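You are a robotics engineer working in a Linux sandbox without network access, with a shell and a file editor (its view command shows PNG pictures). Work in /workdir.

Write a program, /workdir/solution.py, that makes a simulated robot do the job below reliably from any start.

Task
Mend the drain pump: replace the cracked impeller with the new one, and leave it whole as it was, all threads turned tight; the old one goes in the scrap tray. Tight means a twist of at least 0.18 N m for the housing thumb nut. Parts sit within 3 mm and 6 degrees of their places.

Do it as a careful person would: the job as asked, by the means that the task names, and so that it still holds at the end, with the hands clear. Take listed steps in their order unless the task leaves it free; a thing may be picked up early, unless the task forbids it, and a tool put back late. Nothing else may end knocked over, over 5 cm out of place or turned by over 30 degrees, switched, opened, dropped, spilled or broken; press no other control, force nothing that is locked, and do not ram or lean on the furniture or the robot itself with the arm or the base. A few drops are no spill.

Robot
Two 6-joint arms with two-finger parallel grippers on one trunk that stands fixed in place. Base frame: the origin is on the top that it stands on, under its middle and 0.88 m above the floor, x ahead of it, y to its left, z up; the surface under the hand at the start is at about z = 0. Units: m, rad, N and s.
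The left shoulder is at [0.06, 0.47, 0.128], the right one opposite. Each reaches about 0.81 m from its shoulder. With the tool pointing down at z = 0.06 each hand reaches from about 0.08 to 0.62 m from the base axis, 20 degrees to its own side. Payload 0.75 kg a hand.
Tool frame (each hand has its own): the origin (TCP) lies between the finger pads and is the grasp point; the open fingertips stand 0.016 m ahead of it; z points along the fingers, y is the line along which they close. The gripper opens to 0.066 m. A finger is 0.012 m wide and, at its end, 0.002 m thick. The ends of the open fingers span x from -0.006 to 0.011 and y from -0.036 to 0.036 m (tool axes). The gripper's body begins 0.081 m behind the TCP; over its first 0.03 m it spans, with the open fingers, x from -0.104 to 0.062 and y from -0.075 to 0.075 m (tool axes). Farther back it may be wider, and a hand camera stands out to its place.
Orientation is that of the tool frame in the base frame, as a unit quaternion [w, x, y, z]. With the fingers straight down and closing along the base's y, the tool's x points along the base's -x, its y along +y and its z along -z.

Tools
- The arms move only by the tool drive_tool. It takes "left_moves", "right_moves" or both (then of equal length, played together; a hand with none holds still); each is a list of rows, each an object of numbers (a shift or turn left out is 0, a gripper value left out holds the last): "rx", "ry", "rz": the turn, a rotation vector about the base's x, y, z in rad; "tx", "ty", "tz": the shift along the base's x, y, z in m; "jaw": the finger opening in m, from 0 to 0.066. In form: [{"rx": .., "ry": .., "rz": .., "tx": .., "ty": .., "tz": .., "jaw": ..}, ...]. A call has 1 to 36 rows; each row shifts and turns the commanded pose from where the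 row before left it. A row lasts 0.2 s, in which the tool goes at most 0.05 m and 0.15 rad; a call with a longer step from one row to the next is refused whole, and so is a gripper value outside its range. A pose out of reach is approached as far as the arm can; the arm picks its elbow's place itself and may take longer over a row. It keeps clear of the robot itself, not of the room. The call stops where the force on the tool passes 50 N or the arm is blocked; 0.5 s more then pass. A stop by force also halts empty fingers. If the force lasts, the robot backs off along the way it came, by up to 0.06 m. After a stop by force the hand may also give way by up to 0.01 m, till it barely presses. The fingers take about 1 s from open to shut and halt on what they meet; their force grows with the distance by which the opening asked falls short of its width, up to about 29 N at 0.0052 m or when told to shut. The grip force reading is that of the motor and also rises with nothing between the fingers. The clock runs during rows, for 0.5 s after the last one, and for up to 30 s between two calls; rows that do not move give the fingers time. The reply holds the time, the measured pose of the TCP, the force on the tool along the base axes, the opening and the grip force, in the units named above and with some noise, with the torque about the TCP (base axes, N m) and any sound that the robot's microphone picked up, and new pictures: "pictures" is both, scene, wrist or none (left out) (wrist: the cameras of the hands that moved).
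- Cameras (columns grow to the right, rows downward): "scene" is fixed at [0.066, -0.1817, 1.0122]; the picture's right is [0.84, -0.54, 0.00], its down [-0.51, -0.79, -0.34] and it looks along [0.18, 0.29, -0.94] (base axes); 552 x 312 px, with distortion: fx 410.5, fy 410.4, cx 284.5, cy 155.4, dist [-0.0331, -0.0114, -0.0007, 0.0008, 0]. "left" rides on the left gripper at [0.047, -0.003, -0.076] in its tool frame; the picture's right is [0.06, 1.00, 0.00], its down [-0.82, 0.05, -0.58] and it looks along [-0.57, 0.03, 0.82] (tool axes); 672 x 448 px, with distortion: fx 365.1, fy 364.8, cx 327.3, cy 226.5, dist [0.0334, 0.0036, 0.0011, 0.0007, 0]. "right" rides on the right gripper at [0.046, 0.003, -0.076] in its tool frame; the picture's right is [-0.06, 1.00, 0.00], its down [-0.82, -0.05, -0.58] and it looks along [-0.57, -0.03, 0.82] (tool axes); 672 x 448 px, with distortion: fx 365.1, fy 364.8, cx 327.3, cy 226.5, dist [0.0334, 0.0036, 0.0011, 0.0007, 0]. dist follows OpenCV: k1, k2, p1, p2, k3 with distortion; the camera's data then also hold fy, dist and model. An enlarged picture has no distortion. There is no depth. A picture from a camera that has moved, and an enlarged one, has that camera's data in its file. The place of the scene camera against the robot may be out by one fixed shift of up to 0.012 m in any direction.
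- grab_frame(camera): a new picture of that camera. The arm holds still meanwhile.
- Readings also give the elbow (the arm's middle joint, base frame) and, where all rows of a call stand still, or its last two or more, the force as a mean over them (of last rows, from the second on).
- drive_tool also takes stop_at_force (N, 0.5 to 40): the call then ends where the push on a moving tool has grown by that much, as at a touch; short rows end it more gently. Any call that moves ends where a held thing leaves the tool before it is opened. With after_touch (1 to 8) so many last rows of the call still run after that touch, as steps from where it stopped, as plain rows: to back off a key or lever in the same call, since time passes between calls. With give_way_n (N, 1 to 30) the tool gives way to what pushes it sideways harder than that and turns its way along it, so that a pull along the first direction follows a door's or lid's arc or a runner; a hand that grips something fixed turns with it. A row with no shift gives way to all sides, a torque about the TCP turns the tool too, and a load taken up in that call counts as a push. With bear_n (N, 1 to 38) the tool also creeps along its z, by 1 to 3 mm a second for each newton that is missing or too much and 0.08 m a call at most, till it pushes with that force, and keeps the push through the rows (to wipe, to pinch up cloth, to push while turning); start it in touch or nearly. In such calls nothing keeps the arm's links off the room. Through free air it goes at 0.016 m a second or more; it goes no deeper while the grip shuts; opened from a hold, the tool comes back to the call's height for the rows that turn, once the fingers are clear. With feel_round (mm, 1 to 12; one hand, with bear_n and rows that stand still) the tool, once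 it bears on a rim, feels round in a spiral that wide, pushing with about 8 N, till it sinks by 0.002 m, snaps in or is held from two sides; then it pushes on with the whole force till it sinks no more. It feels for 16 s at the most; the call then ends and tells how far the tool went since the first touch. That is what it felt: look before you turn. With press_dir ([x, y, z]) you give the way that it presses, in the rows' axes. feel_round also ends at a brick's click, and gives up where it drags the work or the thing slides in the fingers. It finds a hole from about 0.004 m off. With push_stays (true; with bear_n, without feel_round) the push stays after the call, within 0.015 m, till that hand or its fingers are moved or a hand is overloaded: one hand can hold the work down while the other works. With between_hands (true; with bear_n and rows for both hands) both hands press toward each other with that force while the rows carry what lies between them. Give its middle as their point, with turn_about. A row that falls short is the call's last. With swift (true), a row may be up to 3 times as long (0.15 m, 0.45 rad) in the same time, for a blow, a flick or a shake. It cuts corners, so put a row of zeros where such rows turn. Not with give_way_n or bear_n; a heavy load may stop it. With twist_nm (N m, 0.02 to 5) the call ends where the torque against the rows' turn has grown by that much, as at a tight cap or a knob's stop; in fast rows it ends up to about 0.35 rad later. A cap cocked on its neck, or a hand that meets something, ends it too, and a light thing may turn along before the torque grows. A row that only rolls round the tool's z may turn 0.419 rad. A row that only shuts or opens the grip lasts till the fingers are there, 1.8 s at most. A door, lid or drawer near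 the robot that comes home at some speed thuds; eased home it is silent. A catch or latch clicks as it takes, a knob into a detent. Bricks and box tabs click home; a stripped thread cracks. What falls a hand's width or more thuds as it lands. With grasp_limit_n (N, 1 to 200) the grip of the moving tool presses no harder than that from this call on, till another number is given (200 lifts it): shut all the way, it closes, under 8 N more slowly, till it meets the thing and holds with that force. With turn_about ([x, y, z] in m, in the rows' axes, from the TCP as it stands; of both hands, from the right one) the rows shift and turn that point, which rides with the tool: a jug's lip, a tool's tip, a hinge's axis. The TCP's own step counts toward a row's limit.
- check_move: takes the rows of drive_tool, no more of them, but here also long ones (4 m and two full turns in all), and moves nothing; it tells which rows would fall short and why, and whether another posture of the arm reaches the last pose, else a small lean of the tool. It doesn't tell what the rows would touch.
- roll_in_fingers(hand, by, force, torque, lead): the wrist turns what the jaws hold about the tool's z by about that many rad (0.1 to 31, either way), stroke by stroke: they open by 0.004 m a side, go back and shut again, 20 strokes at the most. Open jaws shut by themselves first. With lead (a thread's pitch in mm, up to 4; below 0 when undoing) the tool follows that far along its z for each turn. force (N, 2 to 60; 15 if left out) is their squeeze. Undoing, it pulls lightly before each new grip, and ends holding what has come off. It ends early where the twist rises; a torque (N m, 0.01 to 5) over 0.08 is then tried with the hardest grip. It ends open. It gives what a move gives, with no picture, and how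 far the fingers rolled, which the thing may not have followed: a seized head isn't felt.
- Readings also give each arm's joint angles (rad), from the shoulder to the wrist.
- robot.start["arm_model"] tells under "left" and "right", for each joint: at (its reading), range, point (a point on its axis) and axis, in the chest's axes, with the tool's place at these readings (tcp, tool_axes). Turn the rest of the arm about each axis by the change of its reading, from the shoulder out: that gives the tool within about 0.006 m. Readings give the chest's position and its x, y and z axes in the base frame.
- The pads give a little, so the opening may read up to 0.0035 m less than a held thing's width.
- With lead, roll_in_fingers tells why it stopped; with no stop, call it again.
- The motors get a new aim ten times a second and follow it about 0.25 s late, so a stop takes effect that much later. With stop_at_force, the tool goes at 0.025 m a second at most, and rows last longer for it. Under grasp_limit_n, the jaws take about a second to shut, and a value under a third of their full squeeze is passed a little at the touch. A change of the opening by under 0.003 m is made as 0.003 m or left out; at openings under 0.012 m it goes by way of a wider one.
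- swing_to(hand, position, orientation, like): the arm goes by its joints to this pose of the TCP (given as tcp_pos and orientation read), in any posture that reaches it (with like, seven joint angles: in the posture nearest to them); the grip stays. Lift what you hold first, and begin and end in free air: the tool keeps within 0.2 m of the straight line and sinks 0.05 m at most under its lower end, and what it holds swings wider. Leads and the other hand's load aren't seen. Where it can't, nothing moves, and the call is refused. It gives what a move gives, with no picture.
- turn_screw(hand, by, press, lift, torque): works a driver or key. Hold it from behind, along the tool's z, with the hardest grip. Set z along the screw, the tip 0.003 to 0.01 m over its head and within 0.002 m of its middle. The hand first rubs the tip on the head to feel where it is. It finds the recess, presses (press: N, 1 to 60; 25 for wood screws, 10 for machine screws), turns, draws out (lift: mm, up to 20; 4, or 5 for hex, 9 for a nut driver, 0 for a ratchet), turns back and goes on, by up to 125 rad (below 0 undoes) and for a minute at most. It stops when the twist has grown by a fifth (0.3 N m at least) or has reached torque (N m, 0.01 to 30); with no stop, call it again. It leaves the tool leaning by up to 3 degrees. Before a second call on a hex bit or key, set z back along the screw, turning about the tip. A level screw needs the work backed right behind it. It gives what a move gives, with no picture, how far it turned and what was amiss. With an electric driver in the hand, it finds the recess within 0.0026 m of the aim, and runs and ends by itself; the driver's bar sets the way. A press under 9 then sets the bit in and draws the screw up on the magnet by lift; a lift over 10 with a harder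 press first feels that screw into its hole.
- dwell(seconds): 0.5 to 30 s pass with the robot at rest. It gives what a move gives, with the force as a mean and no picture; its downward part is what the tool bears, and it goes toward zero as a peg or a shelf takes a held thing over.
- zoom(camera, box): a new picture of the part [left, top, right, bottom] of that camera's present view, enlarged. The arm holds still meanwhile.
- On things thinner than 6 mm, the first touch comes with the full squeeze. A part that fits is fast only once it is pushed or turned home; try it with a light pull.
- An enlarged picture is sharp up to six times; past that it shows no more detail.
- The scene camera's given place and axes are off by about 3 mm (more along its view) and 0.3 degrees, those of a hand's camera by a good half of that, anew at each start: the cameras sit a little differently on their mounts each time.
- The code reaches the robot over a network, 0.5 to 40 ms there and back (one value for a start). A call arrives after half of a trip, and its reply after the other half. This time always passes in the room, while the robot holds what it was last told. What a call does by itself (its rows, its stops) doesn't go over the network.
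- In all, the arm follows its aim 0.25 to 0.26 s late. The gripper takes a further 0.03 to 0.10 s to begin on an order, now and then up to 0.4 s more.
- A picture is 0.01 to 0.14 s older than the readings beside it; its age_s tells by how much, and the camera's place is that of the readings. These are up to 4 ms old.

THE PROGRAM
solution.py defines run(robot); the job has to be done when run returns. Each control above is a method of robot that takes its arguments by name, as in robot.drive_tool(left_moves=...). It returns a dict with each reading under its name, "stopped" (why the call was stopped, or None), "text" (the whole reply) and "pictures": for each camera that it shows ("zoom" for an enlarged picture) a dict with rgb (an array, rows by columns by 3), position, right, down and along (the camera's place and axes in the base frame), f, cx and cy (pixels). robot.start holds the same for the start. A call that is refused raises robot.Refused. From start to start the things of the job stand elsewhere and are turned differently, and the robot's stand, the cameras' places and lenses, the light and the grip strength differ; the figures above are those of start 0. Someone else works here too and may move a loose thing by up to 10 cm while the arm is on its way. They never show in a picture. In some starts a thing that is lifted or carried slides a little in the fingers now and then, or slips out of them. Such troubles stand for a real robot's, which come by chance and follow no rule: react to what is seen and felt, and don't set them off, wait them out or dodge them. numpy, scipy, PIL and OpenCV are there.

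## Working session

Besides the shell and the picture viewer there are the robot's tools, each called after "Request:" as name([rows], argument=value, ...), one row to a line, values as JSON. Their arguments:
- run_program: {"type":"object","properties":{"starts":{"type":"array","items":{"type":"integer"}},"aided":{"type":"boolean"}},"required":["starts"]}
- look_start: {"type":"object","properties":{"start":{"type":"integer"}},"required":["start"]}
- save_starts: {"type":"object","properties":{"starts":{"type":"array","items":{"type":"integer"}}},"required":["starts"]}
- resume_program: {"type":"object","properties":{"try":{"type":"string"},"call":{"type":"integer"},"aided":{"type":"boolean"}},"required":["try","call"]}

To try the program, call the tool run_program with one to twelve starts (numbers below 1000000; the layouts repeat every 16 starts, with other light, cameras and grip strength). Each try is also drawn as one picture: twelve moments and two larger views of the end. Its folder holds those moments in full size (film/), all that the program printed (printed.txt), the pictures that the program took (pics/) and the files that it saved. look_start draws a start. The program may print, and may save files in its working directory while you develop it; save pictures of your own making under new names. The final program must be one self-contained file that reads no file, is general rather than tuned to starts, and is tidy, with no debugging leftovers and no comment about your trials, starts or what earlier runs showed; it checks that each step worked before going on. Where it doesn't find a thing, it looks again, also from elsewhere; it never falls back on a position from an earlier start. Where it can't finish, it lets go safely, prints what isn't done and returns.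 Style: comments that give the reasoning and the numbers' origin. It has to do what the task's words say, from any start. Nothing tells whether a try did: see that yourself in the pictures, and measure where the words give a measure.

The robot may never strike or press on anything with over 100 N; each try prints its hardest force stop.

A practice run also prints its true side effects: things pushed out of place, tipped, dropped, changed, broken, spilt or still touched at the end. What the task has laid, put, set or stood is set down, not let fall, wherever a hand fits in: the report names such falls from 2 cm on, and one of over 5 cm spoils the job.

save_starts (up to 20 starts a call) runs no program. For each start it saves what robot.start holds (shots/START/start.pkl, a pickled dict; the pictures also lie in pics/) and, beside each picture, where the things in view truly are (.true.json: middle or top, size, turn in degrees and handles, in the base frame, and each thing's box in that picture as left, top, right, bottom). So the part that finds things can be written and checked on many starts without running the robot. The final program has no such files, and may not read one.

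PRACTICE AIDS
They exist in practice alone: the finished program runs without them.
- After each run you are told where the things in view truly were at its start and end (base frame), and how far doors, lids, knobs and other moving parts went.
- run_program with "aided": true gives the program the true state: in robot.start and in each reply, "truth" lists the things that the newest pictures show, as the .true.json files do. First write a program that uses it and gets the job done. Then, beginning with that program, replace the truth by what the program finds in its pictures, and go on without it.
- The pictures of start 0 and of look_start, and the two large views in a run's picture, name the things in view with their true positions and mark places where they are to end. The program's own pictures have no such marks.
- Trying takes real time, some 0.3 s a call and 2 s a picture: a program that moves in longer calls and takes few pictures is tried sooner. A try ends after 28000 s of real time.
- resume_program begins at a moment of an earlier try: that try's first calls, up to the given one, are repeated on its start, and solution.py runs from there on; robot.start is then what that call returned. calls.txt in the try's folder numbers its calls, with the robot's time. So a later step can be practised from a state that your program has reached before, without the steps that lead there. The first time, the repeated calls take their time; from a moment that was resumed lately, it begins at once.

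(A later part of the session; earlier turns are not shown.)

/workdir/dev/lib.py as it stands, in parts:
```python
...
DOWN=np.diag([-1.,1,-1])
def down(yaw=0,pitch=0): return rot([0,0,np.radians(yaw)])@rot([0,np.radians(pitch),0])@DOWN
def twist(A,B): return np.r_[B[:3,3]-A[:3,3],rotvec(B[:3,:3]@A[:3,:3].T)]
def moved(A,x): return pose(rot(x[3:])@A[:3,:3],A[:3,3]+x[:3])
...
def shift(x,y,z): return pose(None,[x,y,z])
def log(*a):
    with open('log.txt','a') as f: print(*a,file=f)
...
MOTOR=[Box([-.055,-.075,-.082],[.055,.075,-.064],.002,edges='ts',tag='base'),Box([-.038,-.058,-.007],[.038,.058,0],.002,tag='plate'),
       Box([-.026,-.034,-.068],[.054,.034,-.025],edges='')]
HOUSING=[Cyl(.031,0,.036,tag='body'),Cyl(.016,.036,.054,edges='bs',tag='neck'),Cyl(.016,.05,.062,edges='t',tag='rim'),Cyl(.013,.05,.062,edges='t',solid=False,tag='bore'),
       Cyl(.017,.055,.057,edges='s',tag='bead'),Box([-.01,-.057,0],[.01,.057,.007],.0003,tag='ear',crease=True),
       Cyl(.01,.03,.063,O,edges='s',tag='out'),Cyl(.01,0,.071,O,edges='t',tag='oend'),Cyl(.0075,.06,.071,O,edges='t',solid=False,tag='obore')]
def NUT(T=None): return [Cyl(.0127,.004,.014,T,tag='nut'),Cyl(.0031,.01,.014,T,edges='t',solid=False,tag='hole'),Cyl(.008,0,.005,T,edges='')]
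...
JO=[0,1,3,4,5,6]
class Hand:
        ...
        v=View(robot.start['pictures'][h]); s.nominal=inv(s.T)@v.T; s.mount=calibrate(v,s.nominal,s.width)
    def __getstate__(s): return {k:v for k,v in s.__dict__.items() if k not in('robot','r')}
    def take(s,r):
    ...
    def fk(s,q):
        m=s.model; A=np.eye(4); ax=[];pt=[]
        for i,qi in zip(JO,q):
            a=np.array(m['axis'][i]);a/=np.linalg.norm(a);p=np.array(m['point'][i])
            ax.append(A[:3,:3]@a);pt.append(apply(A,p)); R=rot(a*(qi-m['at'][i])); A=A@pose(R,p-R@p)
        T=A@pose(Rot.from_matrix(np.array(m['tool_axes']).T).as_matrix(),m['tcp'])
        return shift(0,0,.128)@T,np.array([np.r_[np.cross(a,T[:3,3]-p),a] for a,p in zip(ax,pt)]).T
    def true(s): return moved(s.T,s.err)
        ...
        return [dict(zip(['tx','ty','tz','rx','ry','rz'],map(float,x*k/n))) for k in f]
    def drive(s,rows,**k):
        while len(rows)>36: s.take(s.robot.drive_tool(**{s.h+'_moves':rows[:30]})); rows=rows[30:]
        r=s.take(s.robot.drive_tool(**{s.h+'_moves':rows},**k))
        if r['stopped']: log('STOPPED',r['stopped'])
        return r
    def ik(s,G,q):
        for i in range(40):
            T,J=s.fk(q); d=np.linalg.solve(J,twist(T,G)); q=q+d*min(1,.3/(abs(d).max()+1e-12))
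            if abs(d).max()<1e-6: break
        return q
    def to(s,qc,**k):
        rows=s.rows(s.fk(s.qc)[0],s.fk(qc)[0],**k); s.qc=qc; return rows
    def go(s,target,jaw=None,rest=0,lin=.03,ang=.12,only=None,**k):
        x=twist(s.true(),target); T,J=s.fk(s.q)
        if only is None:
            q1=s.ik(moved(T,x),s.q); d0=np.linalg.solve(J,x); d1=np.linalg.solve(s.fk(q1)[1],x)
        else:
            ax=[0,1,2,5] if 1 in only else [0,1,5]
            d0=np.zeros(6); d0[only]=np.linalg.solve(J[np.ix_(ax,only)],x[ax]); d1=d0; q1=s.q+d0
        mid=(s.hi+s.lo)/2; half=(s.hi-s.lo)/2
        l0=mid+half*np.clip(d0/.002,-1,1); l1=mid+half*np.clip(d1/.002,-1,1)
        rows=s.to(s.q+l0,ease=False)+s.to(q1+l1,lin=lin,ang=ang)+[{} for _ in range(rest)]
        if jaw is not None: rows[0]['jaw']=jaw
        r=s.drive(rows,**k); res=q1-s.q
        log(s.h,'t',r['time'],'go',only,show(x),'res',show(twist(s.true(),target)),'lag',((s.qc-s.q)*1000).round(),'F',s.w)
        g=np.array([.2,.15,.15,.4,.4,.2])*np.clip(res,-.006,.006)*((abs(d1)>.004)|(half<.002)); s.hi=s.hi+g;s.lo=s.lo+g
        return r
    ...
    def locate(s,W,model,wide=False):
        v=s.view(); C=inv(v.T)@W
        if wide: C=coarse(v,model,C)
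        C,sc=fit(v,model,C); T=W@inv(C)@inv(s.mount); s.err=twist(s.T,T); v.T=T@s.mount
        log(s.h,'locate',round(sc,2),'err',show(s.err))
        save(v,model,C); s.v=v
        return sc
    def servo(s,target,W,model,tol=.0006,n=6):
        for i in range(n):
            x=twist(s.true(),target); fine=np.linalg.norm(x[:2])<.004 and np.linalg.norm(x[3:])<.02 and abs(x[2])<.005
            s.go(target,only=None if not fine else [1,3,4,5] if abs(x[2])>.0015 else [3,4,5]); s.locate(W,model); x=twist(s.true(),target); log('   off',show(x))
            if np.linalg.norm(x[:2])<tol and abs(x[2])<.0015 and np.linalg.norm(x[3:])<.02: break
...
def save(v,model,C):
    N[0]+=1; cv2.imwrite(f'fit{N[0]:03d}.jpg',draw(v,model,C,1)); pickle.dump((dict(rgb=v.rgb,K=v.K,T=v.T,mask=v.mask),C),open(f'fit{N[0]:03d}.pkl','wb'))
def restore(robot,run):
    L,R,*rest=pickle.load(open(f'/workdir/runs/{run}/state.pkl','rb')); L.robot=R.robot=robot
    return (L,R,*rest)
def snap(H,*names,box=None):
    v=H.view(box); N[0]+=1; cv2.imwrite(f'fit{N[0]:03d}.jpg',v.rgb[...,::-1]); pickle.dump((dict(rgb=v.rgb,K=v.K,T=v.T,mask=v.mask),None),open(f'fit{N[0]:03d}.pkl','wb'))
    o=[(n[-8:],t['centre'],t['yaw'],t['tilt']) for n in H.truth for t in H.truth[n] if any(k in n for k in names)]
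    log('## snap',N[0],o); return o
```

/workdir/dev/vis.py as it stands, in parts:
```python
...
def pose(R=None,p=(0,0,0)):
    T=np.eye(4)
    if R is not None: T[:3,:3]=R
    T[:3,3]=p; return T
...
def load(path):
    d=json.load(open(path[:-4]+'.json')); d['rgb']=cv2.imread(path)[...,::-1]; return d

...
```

View /workdir/pics/m1.png

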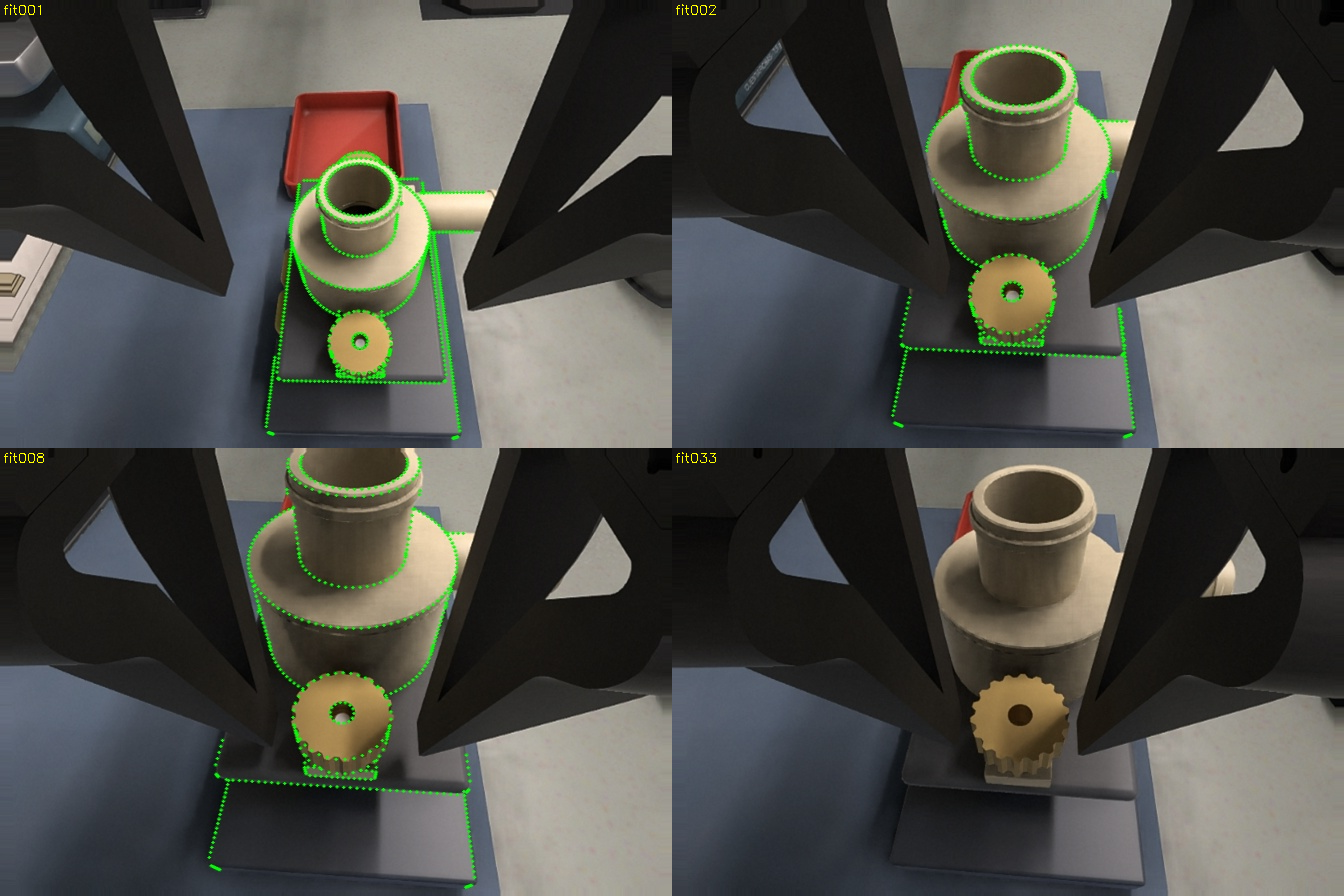

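```bash
cd /workdir && cat > solution.py <<'E'
import time
def run(robot):
    t=time.time()
    for i in range(6):
        robot.drive_tool(left_moves=[{'rz':.1*(-1)**k} for k in range(24)])
    print(round(t%10000),round(time.time()-t,1))
E
```

```text
(no output)
```

Request:
run_program(starts=[0,1,3,5], aided=true)

```text
start 0: the program ran to its end; ended at 32 s after 6 calls; force stops 0; side effects: none; picture: runs/013_start0/film.png
truly, at the start (base frame, m): pump housing middle [0.23, 0.055, 0.125], turned -90.0 degrees; new impeller middle [0.436, 0.214, 0.02], turned -155.0 degrees; housing thumb nut middle [0.25, 0.102, 0.108], turned -90.0 degrees; housing thumb nut middle [0.25, 0.008, 0.108], turned -90.0 degrees; cracked impeller middle [0.25, 0.055, 0.113], turned -90.0 degrees; drainer scrap top [0.265, -0.105, 0.016], turned -90.0 degrees; scrap tray middle [0.265, -0.105, 0.024], turned -90.0 degrees; drain pump motor middle [0.25, 0.055, 0.064], turned -90.0 degrees; sponge middle [0.459, -0.065, 0.556]; drain pump work board middle [0.335, 0.016, 0.006], turned -90.0 degrees; order card middle [0.46, 0.036, 0.541], turned -180.0 degrees; drain pump leaflet middle [0.605, 0.186, 0.133], turned -90.0 degrees; counter zero key middle [0.507, -0.192, 0.033], slid to -0.0 (shut 0.0, open 0.003); token counter switch middle [0.5, -0.227, 0.029], turned to -0.0 degrees (shut 0.0, open 40.0); token counter weighing pan middle [0.585, -0.174, 0.085], slid to 0.0 (shut -0.002, open 0.024); ink pad middle [0.605, -0.083, 0.548], turned -88.0 degrees
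truly, at the end (base frame, m): pump housing middle [0.23, 0.055, 0.125], turned -90.0 degrees; new impeller middle [0.436, 0.214, 0.02], turned -155.0 degrees; housing thumb nut middle [0.25, 0.102, 0.108], turned -90.0 degrees; housing thumb nut middle [0.25, 0.008, 0.108], turned -90.0 degrees; cracked impeller middle [0.25, 0.055, 0.113], turned -90.0 degrees; drainer scrap top [0.265, -0.105, 0.016], turned -90.0 degrees; scrap tray middle [0.265, -0.105, 0.024], turned -90.0 degrees; drain pump motor middle [0.25, 0.055, 0.064], turned -90.0 degrees; sponge middle [0.459, -0.065, 0.556]; drain pump work board middle [0.335, 0.016, 0.006], turned -90.0 degrees; order card middle [0.46, 0.036, 0.541], turned -180.0 degrees; drain pump leaflet middle [0.605, 0.186, 0.133], turned -90.0 degrees; counter zero key middle [0.507, -0.192, 0.033], slid to -0.0 (shut 0.0, open 0.003); token counter switch middle [0.5, -0.227, 0.029], turned to -0.0 degrees (shut 0.0, open 40.0); token counter weighing pan middle [0.585, -0.174, 0.085], slid to 0.0 (shut -0.002, open 0.024); ink pad middle [0.605, -0.083, 0.548], turned -88.0 degrees
truly, parts that move: counter zero key slides from 0 (shut) to 3 (open) mm: -0 at the start, -0 to -0 on the way, -0 at the end; token counter switch turns from 0 (shut) to 40 (open) degrees: -0 at the start, -0 to -0 on the way, -0 at the end; token counter weighing pan slides from -2 (shut) to 24 (open) mm: 0 at the start, 0 to 0 on the way, 0 at the end
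3265 26.1

start 1: the program ran to its end; ended at 32 s after 6 calls; force stops 0; side effects: none; picture: runs/013_start1/film.png
truly, at the start (base frame, m): pump housing middle [0.237, 0.058, 0.12], turned -92.0 degrees; new impeller middle [0.454, 0.19, 0.019], turned 131.0 degrees; housing thumb nut middle [0.26, 0.104, 0.103], turned -92.0 degrees; housing thumb nut middle [0.256, 0.01, 0.103], turned -92.0 degrees; cracked impeller middle [0.258, 0.057, 0.108], turned -92.0 degrees; drainer scrap top [0.266, -0.103, 0.011], turned -92.0 degrees; scrap tray middle [0.266, -0.103, 0.02], turned -92.0 degrees; drain pump motor middle [0.258, 0.057, 0.059], turned -92.0 degrees; sponge middle [0.473, -0.105, 0.551]; drain pump work board middle [0.341, 0.014, 0.001], turned -92.0 degrees; order card middle [0.467, 0.028, 0.536], turned 178.0 degrees; counter zero key middle [0.504, -0.201, 0.028], slid to -0.0 (shut 0.0, open 0.003); token counter switch middle [0.495, -0.236, 0.024], turned to -0.0 degrees (shut 0.0, open 40.0); drain pump leaflet middle [0.618, 0.172, 0.128], turned -92.0 degrees; token counter weighing pan middle [0.583, -0.187, 0.08], slid to 0.0 (shut -0.002, open 0.024); folded tea towel middle [0.544, -0.265, 0.543], turned -92.0 degrees
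truly, at the end (base frame, m): pump housing middle [0.237, 0.058, 0.12], turned -92.0 degrees; new impeller middle [0.454, 0.19, 0.019], turned 131.0 degrees; housing thumb nut middle [0.26, 0.104, 0.103], turned -92.0 degrees; housing thumb nut middle [0.256, 0.01, 0.103], turned -92.0 degrees; cracked impeller middle [0.258, 0.057, 0.108], turned -92.0 degrees; drainer scrap top [0.266, -0.103, 0.011], turned -92.0 degrees; scrap tray middle [0.266, -0.103, 0.02], turned -92.0 degrees; drain pump motor middle [0.258, 0.057, 0.059], turned -92.0 degrees; sponge middle [0.473, -0.105, 0.551]; drain pump work board middle [0.341, 0.014, 0.001], turned -92.0 degrees; order card middle [0.467, 0.028, 0.536], turned 178.0 degrees; counter zero key middle [0.504, -0.201, 0.028], slid to -0.0 (shut 0.0, open 0.003); token counter switch middle [0.495, -0.236, 0.024], turned to -0.0 degrees (shut 0.0, open 40.0); drain pump leaflet middle [0.618, 0.172, 0.128], turned -92.0 degrees; token counter weighing pan middle [0.583, -0.187, 0.08], slid to 0.0 (shut -0.002, open 0.024); folded tea towel middle [0.544, -0.265, 0.543], turned -92.0 degrees
truly, parts that move: counter zero key slides from 0 (shut) to 3 (open) mm: -0 at the start, -0 to -0 on the way, -0 at the end; token counter switch turns from 0 (shut) to 40 (open) degrees: -0 at the start, -0 to -0 on the way, -0 at the end; token counter weighing pan slides from -2 (shut) to 24 (open) mm: 0 at the start, 0 to 0 on the way, 0 at the end
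3266 25.8

start 3: the program ran to its end; ended at 32 s after 6 calls; force stops 0; side effects: none; picture: runs/013_start3/film.png
truly, at the start (base frame, m): pump housing middle [0.231, 0.069, 0.12], turned -87.0 degrees; new impeller middle [0.28, 0.191, 0.019], turned -46.0 degrees; housing thumb nut middle [0.248, 0.117, 0.103], turned -87.0 degrees; housing thumb nut middle [0.253, 0.023, 0.103], turned -87.0 degrees; cracked impeller middle [0.251, 0.07, 0.108], turned -87.0 degrees; drainer scrap top [0.274, -0.089, 0.011], turned -87.0 degrees; scrap tray middle [0.274, -0.089, 0.02], turned -87.0 degrees; drain pump motor middle [0.251, 0.07, 0.059], turned -87.0 degrees; drain pump work board middle [0.338, 0.035, 0.001], turned -87.0 degrees; order card middle [0.462, 0.061, 0.537], turned -177.0 degrees; sponge middle [0.486, -0.037, 0.551]; bag of socks middle [0.561, 0.242, 0.543]; counter zero key middle [0.52, -0.164, 0.028], slid to -0.0 (shut 0.0, open 0.003); drain pump leaflet middle [0.598, 0.219, 0.128], turned -87.0 degrees; clothes peg middle [0.549, 0.091, 0.544], turned -85.0 degrees; token counter switch middle [0.515, -0.199, 0.024], turned to -0.0 degrees (shut 0.0, open 40.0)
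truly, at the end (base frame, m): pump housing middle [0.231, 0.069, 0.12], turned -87.0 degrees; new impeller middle [0.28, 0.191, 0.019], turned -46.0 degrees; housing thumb nut middle [0.248, 0.117, 0.103], turned -87.0 degrees; housing thumb nut middle [0.253, 0.023, 0.103], turned -87.0 degrees; cracked impeller middle [0.251, 0.07, 0.108], turned -87.0 degrees; drainer scrap top [0.274, -0.089, 0.011], turned -87.0 degrees; scrap tray middle [0.274, -0.089, 0.02], turned -87.0 degrees; drain pump motor middle [0.251, 0.07, 0.059], turned -87.0 degrees; drain pump work board middle [0.338, 0.035, 0.001], turned -87.0 degrees; order card middle [0.462, 0.061, 0.537], turned -177.0 degrees; sponge middle [0.486, -0.037, 0.551]; bag of socks middle [0.561, 0.242, 0.543]; counter zero key middle [0.52, -0.164, 0.028], slid to -0.0 (shut 0.0, open 0.003); drain pump leaflet middle [0.598, 0.219, 0.128], turned -87.0 degrees; clothes peg middle [0.549, 0.091, 0.544], turned -85.0 degrees; token counter switch middle [0.515, -0.199, 0.024], turned to -0.0 degrees (shut 0.0, open 40.0)
truly, parts that move: counter zero key slides from 0 (shut) to 3 (open) mm: -0 at the start, -0 to -0 on the way, -0 at the end; token counter switch turns from 0 (shut) to 40 (open) degrees: -0 at the start, -0 to -0 on the way, -0 at the end
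3266 25.7

start 5: the program ran to its end; ended at 32 s after 6 calls; force stops 0; side effects: none; picture: runs/013_start5/film.png
truly, at the start (base frame, m): pump housing middle [0.255, 0.011, 0.118], turned -92.0 degrees; new impeller middle [0.414, 0.139, 0.016], turned 135.0 degrees; housing thumb nut middle [0.277, 0.057, 0.101], turned -92.0 degrees; housing thumb nut middle [0.274, -0.037, 0.101], turned -92.0 degrees; cracked impeller middle [0.275, 0.01, 0.105], turned -92.0 degrees; drainer scrap top [0.285, -0.15, 0.009], turned -92.0 degrees; drain pump motor middle [0.275, 0.01, 0.057], turned -92.0 degrees; scrap tray middle [0.285, -0.15, 0.017], turned -92.0 degrees; drain pump work board middle [0.359, -0.032, -0.001], turned -92.0 degrees; counter zero key middle [0.524, -0.246, 0.026], slid to -0.0 (shut 0.0, open 0.003); token counter switch middle [0.516, -0.281, 0.022], turned to -0.0 degrees (shut 0.0, open 40.0); drain pump leaflet middle [0.638, 0.122, 0.125], turned -93.0 degrees; token counter weighing pan middle [0.603, -0.23, 0.078], slid to 0.0 (shut -0.002, open 0.024)
truly, at the end (base frame, m): pump housing middle [0.255, 0.011, 0.118], turned -92.0 degrees; new impeller middle [0.414, 0.139, 0.016], turned 135.0 degrees; housing thumb nut middle [0.277, 0.057, 0.101], turned -92.0 degrees; housing thumb nut middle [0.274, -0.037, 0.101], turned -92.0 degrees; cracked impeller middle [0.275, 0.01, 0.105], turned -92.0 degrees; drainer scrap top [0.285, -0.15, 0.009], turned -92.0 degrees; drain pump motor middle [0.275, 0.01, 0.057], turned -92.0 degrees; scrap tray middle [0.285, -0.15, 0.017], turned -92.0 degrees; drain pump work board middle [0.359, -0.032, -0.001], turned -92.0 degrees; counter zero key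 middle [0.524, -0.246, 0.026], slid to -0.0 (shut 0.0, open 0.003); token counter switch middle [0.516, -0.281, 0.022], turned to -0.0 degrees (shut 0.0, open 40.0); drain pump leaflet middle [0.638, 0.122, 0.125], turned -93.0 degrees; token counter weighing pan middle [0.603, -0.23, 0.078], slid to 0.0 (shut -0.002, open 0.024)
truly, parts that move: counter zero key slides from 0 (shut) to 3 (open) mm: -0 at the start, -0 to -0 on the way, -0 at the end; token counter switch turns from 0 (shut) to 40 (open) degrees: -0 at the start, -0 to -0 on the way, -0 at the end; token counter weighing pan slides from -2 (shut) to 24 (open) mm: 0 at the start, 0 to 0 on the way, 0 at the end
3266 25.4
```

```bash
nproc
```

```text
2
```

```bash
cd /workdir/dev && cat idp.py | head -50; timeout 200 python idp.py | tail -32
```

```text
from lib import *
import glob
J,out=pickle.load(open(sorted(glob.glob('../runs/*/id.pkl'))[-1],'rb'))
im=np.full((6*170,1560,3),255,np.uint8)
c=np.cumsum([o[0] for o in out],0)*1000
for a in(0,1):
    q=np.array([o[1][a][2] for o in out]);q=(q-q[0])*1000
    tau=np.array([J[a].T@o[1][a][3] for o in out])
    for j in range(6):
        for y,col in ((c[:,j],(0,0,0)),(q[:,j],[(0,0,255),(255,0,0)][a]))+(((-tau[:,j]*[30,10,10,30,30,100][j],(0,190,0)),) if a==0 else ()):
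            cv2.polylines(im,[np.c_[np.arange(len(y))*6.2+5,j*170+85-y*2.6].astype(np.int32)],False,col,1,cv2.LINE_AA)
cv2.imwrite('../pics/m1.png',im)
for a in(0,1):
    q=np.array([o[1][a][2] for o in out])*1000; dq=np.diff(q,axis=0)
    lag=np.array([np.linalg.solve(J[a],twist(o[1][a][1],o[1][a][0])) for o in out])*1000
    lag2=c-q; lag2+= (lag-lag2).mean(0)
    print('noise of pose-derived vs joint',(lag-lag2).std(0).round(1))
    for j in range(6):
        u=lag2[1:][dq[:,j]>2.5,j];d=lag2[1:][dq[:,j]<-2.5,j]
        print(a,j,'hi',np.percentile(u,[10,50,90]).round(1),'lo',np.percentile(d,[10,50,90]).round(1),'ext',lag2[:,j].min().round(1),lag2[:,j].max().round(1))
    for j,sl in((2,slice(56,86)),(1,slice(28,58))):
      print(np.c_[c[sl,j],q[sl,j]-q[sl,j][0],lag2[sl,j]].T.round().astype(int))
noise of pose-derived vs joint [0.9 1.  1.  1.2 1.2 1.2]
0 0 hi [2.7 4.8 6.4] lo [-6.1 -4.  -1.4] ext -7.1 8.7
0 1 hi [-3.  -0.4  1.7] lo [-21.7 -19.5 -17. ] ext -23.7 4.3
0 2 hi [-2.   0.7  3.4] lo [-16.  -12.9  -9.9] ext -18.4 5.2
0 3 hi [1.1 2.5 6. ] lo [-2.3  0.5  4.3] ext -5.3 9.4
0 4 hi [-12.5  -8.5  -5.5] lo [-10.9  -6.5  -3.5] ext -15.5 -0.7
0 5 hi [ 3.5  8.7 11.2] lo [-1.8  0.   5.5] ext -5.5 16.2
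[[  4   8  12  16  20  16  12   8   4   0  -4  -8 -12 -16 -20 -24 -28 -24 -20 -16 -12  -8  -4   0   4   8  12   0   0   0]
 [  0   4   9  14  18  18  18  18  14   5   4   0  -5  -5 -12 -17 -19 -19 -19 -19 -19 -14  -5  -5   0   5  11  11  11  11]
 [  1   1   0  -1  -1  -5  -9 -13 -13  -8 -11 -11 -10 -14 -11 -10 -12  -8  -4   0   4   3  -2   2   1   0  -2 -14 -14 -14]]
[[  4   8  12  16  20  16  12   8   4   0  -4  -8 -12 -16 -20 -24 -28 -24 -20 -16 -12  -8  -4   0   4   8  12   0   0   0]
 [  0   0   7  16  16  16  16  16  16  16  14  12   2   0  -7  -7 -10 -10 -10 -10 -10 -10  -9  -7   0   2  11  11  11  11]
 [  0   4   1  -4   0  -4  -8 -12 -16 -20 -22 -24 -18 -20 -17 -21 -22 -18 -14 -10  -6  -2   1   3   0   2  -3 -15 -15 -15]]
noise of pose-derived vs joint [0.7 0.8 1.  1.  1.2 1.2]
1 0 hi [1.8 3.  4.6] lo [-7.  -4.7 -2.3] ext -8.0 7.6
1 1 hi [-0.2  1.8  2.9] lo [-22.3 -18.9 -16.4] ext -23.5 6.8
1 2 hi [-5.9 -1.8  3. ] lo [-15.8 -14.5 -12.3] ext -19.3 4.6
1 3 hi [-1.5  1.4  4.2] lo [-3.5 -1.3  2.1] ext -5.1 8.2
1 4 hi [-13.6 -10.6  -5.7] lo [-11.9  -8.5  -4.6] ext -16.6 -0.6
1 5 hi [ 9.5 11.2 13. ] lo [-0.9  1.5  5.5] ext -2.9 21.2
[[  4   8  12  16  20  16  12   8   4   0  -4  -8 -12 -16 -20 -24 -28 -24 -20 -16 -12  -8  -4   0   4   8  12   0   0   0]
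 [  0   9   9  13  18  18  18  18  13  13   6  -1  -5  -7  -7 -17 -19 -19 -19 -17 -17 -10  -8  -8   0   7   7   7   7   7]
 [ -2  -7  -3  -3  -4  -8 -12 -16 -15 -19 -16 -13 -13 -15 -19 -13 -15 -11  -7  -5  -1  -4  -2   2  -2  -5  -1 -13 -13 -13]]
[[  4   8  12  16  20  16  12   8   4   0  -4  -8 -12 -16 -20 -24 -28 -24 -20 -16 -12  -8  -4   0   4   8  12   0   0   0]
 [  0   2   5  14  14  14  14  14  14  14  14   9   7  -2  -2  -9  -9  -9  -9  -9  -9  -9  -9  -9   2   2   7   7   7   7]
 [  2   4   5   0   4   0  -4  -8 -12 -16 -20 -19 -21 -16 -20 -17 -21 -17 -13  -9  -5  -1   3   7   0   4   3  -9  -9  -9]]
```

```bash
cd /workdir && python - <<'E'
s=open('dev/lib.py').read()
s=s.replace("""    def drive(s,rows,**k):
""","""    carry=np.zeros(6)
    def drive(s,rows,**k):
        for r in rows:
            if 'tx' in r:
                keys=['tx','ty','tz','rx','ry','rz']; x=np.array([r.get(c,0) for c in keys])+s.carry; y=x.round(4); s.carry=x-y; r.update(zip(keys,map(float,y)))
""")
s=s.replace("""        save(v,model,C); s.v=v
""","""        save(v,model,C); s.v=v
        with open('obs.pkl','ab') as f: pickle.dump((s.h,s.q,s.T,T,sc,s.w),f)
""")
s=s.replace("if k not in('robot','r')","if k not in('robot','r','v')")
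s+='''
e6=np.eye(6)[5]
def roll(H,a,ang=.3):
    """a>0: anticlockwise from above"""
    return H.to(H.qc+e6*a*np.sign(H.fk(H.q)[1][5,5]),ang=ang,ease=False)
def up(H,dz,**k): return H.go(shift(0,0,dz)@H.true(),**k)
'''
open('dev/lib.py','w').write(s)
E
cat > solution.py <<'E'
import sys
sys.path.insert(0,'/workdir/dev')
from lib import *
def run(robot):
    L,R,W=restore(robot,'009_start0')
    def at(s,x,y,z): return W@pose(down(-90*s),[x,y,z])@shift(-.002,0,-.016)
    def park(H,s,x,y):
        H.drive([{'jaw':.018},{}]); up(H,.015,only=[1,3,4,5]); up(H,.02); snap(H,'nut')
        H.go(at(s,x,y,.05)); H.go(at(s,x,y,-.06)); snap(H,'nut')
        for i in range(7):
            H.go(at(s,x,y,-.064-i*.003)); snap(H,'nut')
        H.drive([{'jaw':.036},{}]); H.go(at(s,x,y,.0)); snap(H,'nut'); H.go(at(s,x,y,.1))
    park(L,1,.14,.07)
    L.go(pose(down(),[0.2,0.33,0.25]))
    M=MOTOR+HOUSING+NUT(shift(0,-.047,.007))
    R.go(at(-1,0,-.047,.08)); R.locate(W,M,True)
    R.go(at(-1,0,-.047,.03),jaw=.04); R.locate(W,M)
    R.servo(at(-1,0,-.047,.014),W,M)
    A=np.radians(20)
    R.drive([{'jaw':.032}]+roll(R,-A))
    z=.014
    for i in range(12):
        R.drive(sum([[{'jaw':.018}]+roll(R,2*A,.4)+[{'jaw':.032}]+roll(R,-2*A,.4) for k in range(5)],[]))
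        log(R.r['time']); snap(R,'nut','motor')
        if i in(5,10): up(R,.0027,only=[1,3,4,5])
    R.drive(roll(R,A)); R.locate(W,MOTOR+HOUSING)
    pickle.dump((L,R,W),open('state.pkl','wb'))
E
```

```text
(no output)
```

Request:
resume_program(try="009_start0", call=210, aided=true)

```text
start 0: the program ran to its end; ended at 449 s after 71 calls; force stops 0; side effects: none; picture: runs/014_start0/film.png
truly, at the start (base frame, m): pump housing middle [0.23, 0.055, 0.125], turned -90.0 degrees; new impeller middle [0.436, 0.214, 0.02], turned -155.0 degrees; housing thumb nut middle [0.25, 0.102, 0.108], turned -90.0 degrees; housing thumb nut middle [0.25, 0.008, 0.108], turned -90.0 degrees; cracked impeller middle [0.25, 0.055, 0.113], turned -90.0 degrees; drainer scrap top [0.265, -0.105, 0.016], turned -90.0 degrees; scrap tray middle [0.265, -0.105, 0.024], turned -90.0 degrees; drain pump motor middle [0.25, 0.055, 0.064], turned -90.0 degrees; sponge middle [0.459, -0.065, 0.556]; drain pump work board middle [0.335, 0.016, 0.006], turned -90.0 degrees; order card middle [0.46, 0.036, 0.541], turned -180.0 degrees; drain pump leaflet middle [0.605, 0.186, 0.133], turned -90.0 degrees; counter zero key middle [0.507, -0.192, 0.033], slid to -0.0 (shut 0.0, open 0.003); token counter switch middle [0.5, -0.227, 0.029], turned to -0.0 degrees (shut 0.0, open 40.0); token counter weighing pan middle [0.585, -0.174, 0.085], slid to 0.0 (shut -0.002, open 0.024); ink pad middle [0.605, -0.083, 0.548], turned -88.0 degrees
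truly, at the end (base frame, m): pump housing middle [0.23, 0.055, 0.125], turned -90.0 degrees; new impeller middle [0.436, 0.215, 0.02], turned -155.0 degrees; housing thumb nut middle [0.389, 0.125, 0.019], turned -16.0 degrees; housing thumb nut middle [0.25, 0.008, 0.112], turned 63.0 degrees; drain pump motor middle [0.25, 0.055, 0.064], turned -90.0 degrees; drain pump work board middle [0.335, 0.015, 0.006], turned -90.0 degrees; scrap tray middle [0.265, -0.105, 0.024], turned -90.0 degrees; counter zero key middle [0.507, -0.192, 0.033], slid to -0.0 (shut 0.0, open 0.003); token counter switch middle [0.5, -0.227, 0.029], turned to -0.0 degrees (shut 0.0, open 40.0); token counter weighing pan middle [0.585, -0.174, 0.085], slid to 0.0 (shut -0.002, open 0.024); drain pump leaflet middle [0.605, 0.186, 0.133], turned -90.0 degrees
truly, parts that move: counter zero key slides from 0 (shut) to 3 (open) mm: -0 at the start, -0 to -0 on the way, -0 at the end; token counter switch turns from 0 (shut) to 40 (open) degrees: -0 at the start, -0 to -0 on the way, -0 at the end; token counter weighing pan slides from -2 (shut) to 24 (open) mm: 0 at the start, 0 to 0 on the way, 0 at the end; print key slides from 0 (shut) to 3 (open) mm: -0 at the start, -0 to -0 on the way, -0 at the end; sealer time dial turns from 0 (shut) to 180 (open) degrees: 180 at the start, 180 to 180 on the way, 180 at the end
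```

```bash
cd /workdir && cut -c1-230 runs/014_start0/log.txt | sed 's/  */ /g' | head -70; tail -2 runs/014_start0/calls.txt | cut -c1-200
```

```text
left t 282.6 go [1, 3, 4, 5] [ 0. 0. 15.]mm [0. 0. 0.]d res [ 0.4 -0.1 0.6]mm [1.6 0.7 0.2]d lag [ -1. -23. -8. -2. -6. 1.] F [ 1.8 -4.2 -1. 0.03 0.06 0.03]
left t 283.9 go None [ 0. 0. 20.]mm [0. 0. 0.]d res [ 0.5 -0.7 2.7]mm [-0.2 -0.3 0.1]d lag [ -1. -25. -18. -2. -4. 8.] F [ 0.3 0.2 -4.2 -0.1 -0.03 -0.05]
## snap 1 [('humb nut', [0.249, 0.103, 0.146], -41.0, 1), ('humb nut', [0.25, 0.008, 0.108], -90.0, 0)]
left t 286.1 go None [141.6 22.1 -2.5]mm [ 1.2 0.8 26.3]d res [ 1. -0.2 2.6]mm [0.5 0.8 0.3]d lag [ -7. -0. -23. 1. -0. 9.] F [-6.1 6.3 -2.3 -0.08 -0.04 -0.11]
left t 288.0 go None [ 1. -0.2 -107.4]mm [0.5 0.8 0.3]d res [ 0.4 -1.7 0.5]mm [-0.1 0.2 0.1]d lag [ -5. 5. -11. 4. 2. 1.] F [ 0.6 -2. 1.9 0.07 0.07 0.02]
## snap 2 [('humb nut', [0.388, 0.127, 0.033], -16.0, 1), ('humb nut', [0.25, 0.008, 0.108], -90.0, 0)]
left t 288.9 go None [ 0.4 -1.7 -3.5]mm [-0.1 0.2 0.1]d res [ 1.3 -1.6 1.5]mm [-0.6 -0.3 0. ]d lag [ -0. 1. -22. 2. -5. 6.] F [-5.6 5.8 0.2 0.09 0.04 0. ]
## snap 3 [('humb nut', [0.387, 0.127, 0.028], -16.0, 1), ('humb nut', [0.25, 0.008, 0.108], -90.0, 0)]
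left t 289.9 go None [ 1.3 -1.6 -1.5]mm [-0.6 -0.3 0. ]d res [ 0.8 -0.8 0.2]mm [-0.2 -0.2 0. ]d lag [-5. -1. -5. 4. -9. -3.] F [-0.9 0.2 2.8 0.07 0.04 0.01]
## snap 4 [('humb nut', [0.388, 0.126, 0.026], -16.0, 1), ('humb nut', [0.25, 0.008, 0.108], -90.0, 0)]
left t 290.8 go None [ 0.8 -0.8 -2.8]mm [-0.2 -0.2 0. ]d res [ 0.6 -0.7 1.1]mm [-0.1 -0.1 0. ]d lag [-1. 0. -7. 2. -3. 4.] F [ 0.2 -1. 2.2 0.11 0.04 0.05]
## snap 5 [('humb nut', [0.388, 0.126, 0.022], -16.0, 1), ('humb nut', [0.25, 0.008, 0.108], -90.0, 0)]
left t 291.8 go None [ 0.6 -0.7 -1.9]mm [-0.1 -0.1 0. ]d res [ 0.8 -0. 0.8]mm [-0.1 -0.3 -0.1]d lag [ -0. -0. -11. -2. -8. 5.] F [-2.5 1.7 1.1 0.07 0.03 0.07]
## snap 6 [('humb nut', [0.388, 0.125, 0.019], -16.0, 1), ('humb nut', [0.25, 0.008, 0.108], -90.0, 0)]
left t 292.7 go None [ 0.8 -0. -2.2]mm [-0.1 -0.3 -0.1]d res [ 0.3 0.5 -2.1]mm [0.3 0. 0. ]d lag [-2. 4. -4. -3. -7. -1.] F [ 1.4 -1.8 9.5 0.06 0.01 0.08]
## snap 7 [('humb nut', [0.388, 0.125, 0.019], -16.0, 1), ('humb nut', [0.25, 0.008, 0.108], -90.0, 0)]
left t 294.1 go None [ 0.3 0.5 -5.1]mm [0.3 0. 0. ]d res [ 0.2 0.5 -4.9]mm [0.3 0. 0. ]d lag [ -2. 10. -2. -4. -13. 7.] F [-0.8 0.5 11. 0.16 0.16 0.05]
## snap 8 [('humb nut', [0.388, 0.125, 0.019], -16.0, 1), ('humb nut', [0.25, 0.008, 0.108], -90.0, 0)]
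left t 295.4 go None [ 0.2 0.5 -7.9]mm [0.3 0. 0. ]d res [ 0.1 0.7 -7.9]mm [0.2 0.1 0. ]d lag [ -1. 14. 1. -5. -24. 6.] F [-2.7 1.5 14.5 0.25 0.09 0.02]
## snap 9 [('humb nut', [0.389, 0.125, 0.019], -16.0, 0), ('humb nut', [0.25, 0.008, 0.108], -90.0, 0)]
left t 298.3 go None [ 0.8 0.6 80.8]mm [ 0. -0.2 0. ]d res [0.1 0.9 4.5]mm [0.1 0. 0.1]d lag [ -5. -25. -23. -5. 1. 9.] F [-0.3 -1.1 -4.7 -0.09 -0.04 -0.06]
## snap 10 [('humb nut', [0.389, 0.125, 0.019], -16.0, 0), ('humb nut', [0.25, 0.008, 0.108], -90.0, 0)]
left t 300.2 go None [ 0.1 0.9 104.5]mm [0.1 0. 0.1]d res [-2.1 1.6 7.4]mm [-0.2 -0.3 0.2]d lag [ -2. -11. -21. -4. 2. 12.] F [-4.8 3.7 -2.4 -0.05 -0.06 -0.05]
left t 304.1 go None [-192.1 208.6 47.4]mm [ 0. -0.4 90.2]d res [-0.7 -0.5 -5.7]mm [ 1.7 4.8 -0. ]d lag [ 3. -10. 5. -1. -9. 7.] F [ 3.7 -1.6 3.2 -0.11 0. -0.1 ]
right t 308.1 go None [ 51. 261.6 -64.1]mm [-0.4 -0.2 89.5]d res [-1.1 0.9 3.7]mm [ 0.3 -0.2 -0. ]d lag [ 7. 1. -24. -3. -3. 1.] F [-3.9 -9.4 -3.7 0.06 -0.07 -0.11]
right locate 0.84 err [ 1.4 -0.4 2.5]mm [-0.6 -0.6 -0.5]d
right t 310.1 go None [ -2.5 1.3 -48.8]mm [0.9 0.5 0.5]d res [-0.3 1.7 6. ]mm [ 1. -0.3 0. ]d lag [ 1. -29. -4. 3. -12. -5.] F [ 3.1 10.4 1.2 -0.07 -0.03 -0.03]
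right locate 0.78 err [1.2 0.3 2.1]mm [-0.7 -0.8 -0.3]d
right t 311.6 go None [-0.1 1. -9.6]mm [ 1.1 -0.1 -0.2]d res [1.3 0.6 5.6]mm [ 0.7 -0.3 -0.1]d lag [ -4. -28. 0. 0. -12. 4.] F [ 3.1 10.7 1. -0.13 -0.01 -0.07]
right locate 0.66 err [1.3 0.5 2.2]mm [-1.1 -0.6 0.3]d
 off [1.2 0.4 5.5]mm [ 1.1 -0.6 -0.6]d
right t 313.1 go None [1.2 0.4 5.5]mm [ 1.1 -0.6 -0.6]d res [1.2 0.3 6.3]mm [ 0.6 -0.4 -0.7]d lag [ -2. -28. -7. -3. -8. 16.] F [ 3.9 7.9 0.1 -0.02 0.06 0.05]
right locate 0.65 err [1.3 0.3 2.1]mm [-1. -0.7 0.2]d
 off [1.2 0.5 6.4]mm [ 0.5 -0.3 -0.6]d
right t 314.6 go None [1.2 0.5 6.4]mm [ 0.5 -0.3 -0.6]d res [1.1 0.3 4.8]mm [ 0.5 -0.2 -0.6]d lag [ -3. -27. -21. -3. -6. 16.] F [ 0.8 3.7 -2.8 -0.01 0.06 0.09]
right locate 0.66 err [1.3 0.2 2.2]mm [-0.9 -0.6 0.2]d
 off [1.1 0.4 4.7]mm [ 0.3 -0.3 -0.6]d
right t 316.2 go [1, 3, 4, 5] [1.1 0.4 4.7]mm [ 0.3 -0.3 -0.6]d res [-0.8 -0. 2.6]mm [-0.2 0.4 -0.2]d lag [ 1. -24. -11. 2. -2. 10.] F [ 5. 9.3 0.6 -0.02 0.01 0.09]
right locate 0.7 err [1.4 0.5 2.2]mm [-1. -0.6 0.2]d
 off [-0.9 -0.3 2.6]mm [-0.1 0.4 -0.2]d
right t 317.3 go [1, 3, 4, 5] [-0.9 -0.3 2.6]mm [-0.1 0.4 -0.2]d res [-0.6 0.3 2.5]mm [ 0.1 0.2 -0.2]d lag [ 1. -27. -9. 3. -5. 12.] F [ 3.3 6.7 -0.2 0.02 -0.08 0.06]
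right locate 0.66 err [1.4 0.6 2.1]mm [-1. -0.7 0.3]d
 off [-0.6 0.2 2.6]mm [ 0.2 0.3 -0.3]d
right t 318.4 go [1, 3, 4, 5] [-0.6 0.2 2.6]mm [ 0.2 0.3 -0.3]d res [-0.3 0.3 2.3]mm [ 0.2 0.3 -0.3]d lag [ 1. -26. -9. 5. -7. 12.] F [ 3.8 8.8 -0.3 -0.04 -0.09 0.08]
right locate 0.7 err [1.5 0.2 1.8]mm [-1. -0.7 0.2]d
 off [-0.4 0.7 2.6]mm [ 0.1 0.3 -0.2]d
330.7
## snap 19 [('humb nut', [0.389, 0.125, 0.019], -16.0, 0), ('humb nut', [0.25, 0.008, 0.108], 47.0, 0), ('mp motor', [0.25, 0.055, 0.064], -90.0, 0)]
340.9
## snap 20 [('humb nut', [0.389, 0.125, 0.019], -16.0, 0), ('humb nut', [0.25, 0.008, 0.109], 173.0, 0), ('mp motor', [0.25, 0.055, 0.064], -90.0, 0)]
350.6
## snap 21 [('humb nut', [0.389, 0.125, 0.019], -16.0, 0), ('humb nut', [0.25, 0.008, 0.109], -35.0, 0), ('mp motor', [0.25, 0.055, 0.064], -90.0, 0)]
360.8
## snap 22 [('humb nut', [0.389, 0.125, 0.019], -16.0, 0), ('humb nut', [0.25, 0.008, 0.109], 95.0, 0), ('mp motor', [0.25, 0.055, 0.064], -90.0, 0)]
371.1
## snap 23 [('humb nut', [0.389, 0.125, 0.019], -16.0, 0), ('humb nut', [0.25, 0.008, 0.11], -113.0, 0), ('mp motor', [0.25, 0.055, 0.064], -90.0, 0)]
381.7
## snap 24 [('humb nut', [0.389, 0.125, 0.019], -16.0, 0), ('humb nut', [0.25, 0.008, 0.11], 20.0, 0), ('mp motor', [0.25, 0.055, 0.064], -90.0, 0)]
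right t 382.6 go [1, 3, 4, 5] [0. 0. 2.7]mm [0. 0. 0.]d res [0. 0.4 1.8]mm [-0.2 0. 0.3]d lag [ 1. -23. -14. 2. -2. 2.] F [ 4.7 9.8 0.8 -0.07 0.02 -0.1 ]
393.8
## snap 25 [('humb nut', [0.389, 0.125, 0.019], -16.0, 0), ('humb nut', [0.25, 0.008, 0.11], 139.0, 0), ('mp motor', [0.25, 0.055, 0.064], -90.0, 0)]
404.1
## snap 26 [('humb nut', [0.389, 0.125, 0.019], -16.0, 0), ('humb nut', [0.25, 0.008, 0.111], -108.0, 0), ('mp motor', [0.25, 0.055, 0.064], -90.0, 0)]
414.1
## snap 27 [('humb nut', [0.389, 0.125, 0.019], -16.0, 0), ('humb nut', [0.25, 0.008, 0.111], 22.0, 0), ('mp motor', [0.25, 0.055, 0.064], -90.0, 0)]
425.8
## snap 28 [('humb nut', [0.389, 0.125, 0.019], -16.0, 0), ('humb nut', [0.25, 0.008, 0.112], 173.0, 0), ('mp motor', [0.25, 0.055, 0.064], -90.0, 0)]
436.5
## snap 29 [('humb nut', [0.389, 0.125, 0.019], -16.0, 0), ('humb nut', [0.25, 0.008, 0.112], -67.0, 0), ('mp motor', [0.25, 0.055, 0.064], -90.0, 0)]
right t 437.4 go [1, 3, 4, 5] [0. 0. 2.7]mm [0. 0. 0.]d res [0.3 0.8 2.7]mm [ 0.2 -0.1 0.2]d lag [ 1. -28. -9. 2. -8. 2.] F [ 2.2 7.4 -0.8 0.04 -0.06 -0.07]
280 449.4 s drive_tool
281 449.4 s grab_frame
```

```bash
cd /workdir/dev && cat > reach.py <<'E'
from lib import *
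class Rb: pass
rb=Rb(); rb.start=pickle.load(open('../shots/0/start.pkl','rb'))
L=Hand(rb,'left');R=Hand(rb,'right')
for H in(L,R):
  print(np.array(H.model['range'])[JO].tolist()); print(np.array(H.model['point'])[JO].tolist())
for z in(.02,.06,.11,.16,.21,.26,.31):
    o=[]
    for d in np.arange(.2,.76,.05):
        G=pose(down(-90),[.06+d*.35,.47-d*.937,z]); q=L.ik(G,L.q); o.append((round(d,2),*q[[1,2,3]].round(2).tolist()) if abs(twist(L.fk(q)[0],G)).max()<1e-4 else (round(d,2),))
    print(z,' '.join(str(tuple(map(float,x))) for x in o[::2]+o[-3:]))
E
python reach.py
```

```text
[[-3.05433, 3.05433], [-1.81514, 1.22173], [0.03491, 3.10669], [-3.05433, 3.05433], [-1.8326, 2.19911], [-3.05433, 3.05433]]
[[0.06, 0.47, -0.048], [0.06, 0.47, 0.0], [0.1148, 0.4058, 0.294], [0.2397, 0.2596, 0.3492], [0.3021, 0.1866, 0.3768], [0.3007, 0.1883, 0.2721]]
[[-3.05433, 3.05433], [-1.81514, 1.22173], [0.03491, 3.10669], [-3.05433, 3.05433], [-1.8326, 2.19911], [-3.05433, 3.05433]]
[[0.06, -0.47, -0.048], [0.06, -0.47, 0.0], [0.1429, -0.3221, 0.2546], [0.2324, -0.1626, 0.3355], [0.2771, -0.0828, 0.376], [0.2758, -0.0848, 0.2712]]
0.02 (0.2, -0.23, 2.59, -0.0) (0.3, 0.07, 2.25, -0.0) (0.4, 0.33, 1.85, -0.0) (0.5, 0.63, 1.35, -0.0) (0.6,) (0.7,) (0.65,) (0.7,) (0.75,)
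0.06 (0.2, -0.35, 2.52, -0.0) (0.3, -0.02, 2.19, -0.0) (0.4, 0.27, 1.8, -0.0) (0.5, 0.58, 1.29, -0.0) (0.6,) (0.7,) (0.65,) (0.7,) (0.75,)
0.11 (0.2, -0.45, 2.41, -0.0) (0.3, -0.11, 2.1, -0.0) (0.4, 0.2, 1.71, -0.0) (0.5, 0.53, 1.19, -0.0) (0.6,) (0.7,) (0.65,) (0.7,) (0.75,)
0.16 (0.2, -0.51, 2.28, -0.0) (0.3, -0.17, 1.99, -0.0) (0.4, 0.16, 1.6, -0.0) (0.5, 0.52, 1.05, -0.0) (0.6,) (0.7,) (0.65,) (0.7,) (0.75,)
0.21 (0.2, -0.53, 2.12, -0.0) (0.3, -0.19, 1.84, -0.0) (0.4, 0.14, 1.46, -0.0) (0.5, 0.54, 0.85, -0.0) (0.6,) (0.7,) (0.65,) (0.7,) (0.75,)
0.26 (0.2, -0.52, 1.95, -0.0) (0.3, -0.19, 1.68, -0.0) (0.4, 0.15, 1.28, -0.0) (0.5, 0.65, 0.47, -0.0) (0.6,) (0.7,) (0.65,) (0.7,) (0.75,)
0.31 (0.2, -0.48, 1.75, -0.0) (0.3, -0.16, 1.48, -0.0) (0.4, 0.2, 1.04, -0.0) (0.5,) (0.6,) (0.7,) (0.65,) (0.7,) (0.75,)
```

```bash
cd /workdir && python - <<'E'
s=open('dev/lib.py').read()
s=s.replace("only=None,**k):\n        x=twist","only=None,learn=True,**k):\n        x=twist")
a=s.index("        g=np.array([.2,.15"); b=s.index("        return r\n    def view")
s=s[:a]+"""        if learn:
            stuck=abs(s.q-q0)<.002
            g=np.where(stuck,.7,.4)*np.clip(res,-.008,.008)*((abs(d1)>.003)|(half<.002)); s.hi=s.hi+g*np.where((d1>0)|(half<.002),1,.2);s.lo=s.lo+g*np.where((d1<0)|(half<.002),1,.2)
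"""+s[b:]
s=s.replace("x=twist(s.true(),target); T,J=s.fk(s.q)\n        if only","x=twist(s.true(),target); T,J=s.fk(s.q); q0=s.q\n        if only")
s=s.replace("'F',s.w)\n        if learn","'F',s.w[:3])\n        if learn")
open('dev/lib.py','w').write(s)
E
cat > solution.py <<'E'
import sys
sys.path.insert(0,'/workdir/dev')
from lib import *
def run(robot):
    L,R,W=restore(robot,'014_start0')
    def at(s,x,y,z,o=.002): return W@pose(down(-90*s),[x,y,z])@shift(-o,0,-.016)
    A=np.radians(22)
    R.drive([{'jaw':.032}]+roll(R,-A))
    for i in range(7):
        R.drive(sum([[{'jaw':.02}]+roll(R,2*A,.4)+[{}]+[{'jaw':.031}]+roll(R,-2*A,.4)+[{}]*(i%2) for k in range(4)],[]))
        log(R.r['time']); snap(R,'nut')
    R.drive(roll(R,A))
    H=R;s=-1;x,y=.13,-.15
    H.drive([{'jaw':.018},{}]); up(H,.015,only=[1,3,4,5]); up(H,.01); snap(H,'nut')
    H.go(at(s,0,-.08,.045));H.go(at(s,x,y,.045)); H.go(at(s,x,y,-.06));H.go(at(s,x,y,-.078),lin=.004,learn=False); snap(H,'nut')
    H.drive([{'jaw':.036},{}]); H.go(at(s,x,y,.0)); snap(H,'nut'); H.go(at(s,x,y,.08))
    R.go(pose(down(60),[0.25,-0.3,0.22]))
    M=MOTOR+HOUSING
    L.go(at(1,0,.02,.09,.004),jaw=.046); L.locate(W,M,True)
    L.servo(at(1,0,0,.07,.004),W,M,.001,2)
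    L.servo(at(1,0,0,.042,.004),W,M,.001,3)
    pickle.dump((L,R,W),open('state0.pkl','wb'))
    L.drive([{'jaw':.02},{}]); log(L.width,L.grip,L.w); snap(L,'p housing','motor')
    for i in range(5):
        L.go(at(1,0,0,.046+i*.004,.004),learn=False); snap(L,'p housing','motor')
    L.go(at(1,0,0,.08,.004),learn=False); snap(L,'p housing','motor')
    pickle.dump((L,R,W),open('state.pkl','wb'))
E
```

```text
(no output)
```

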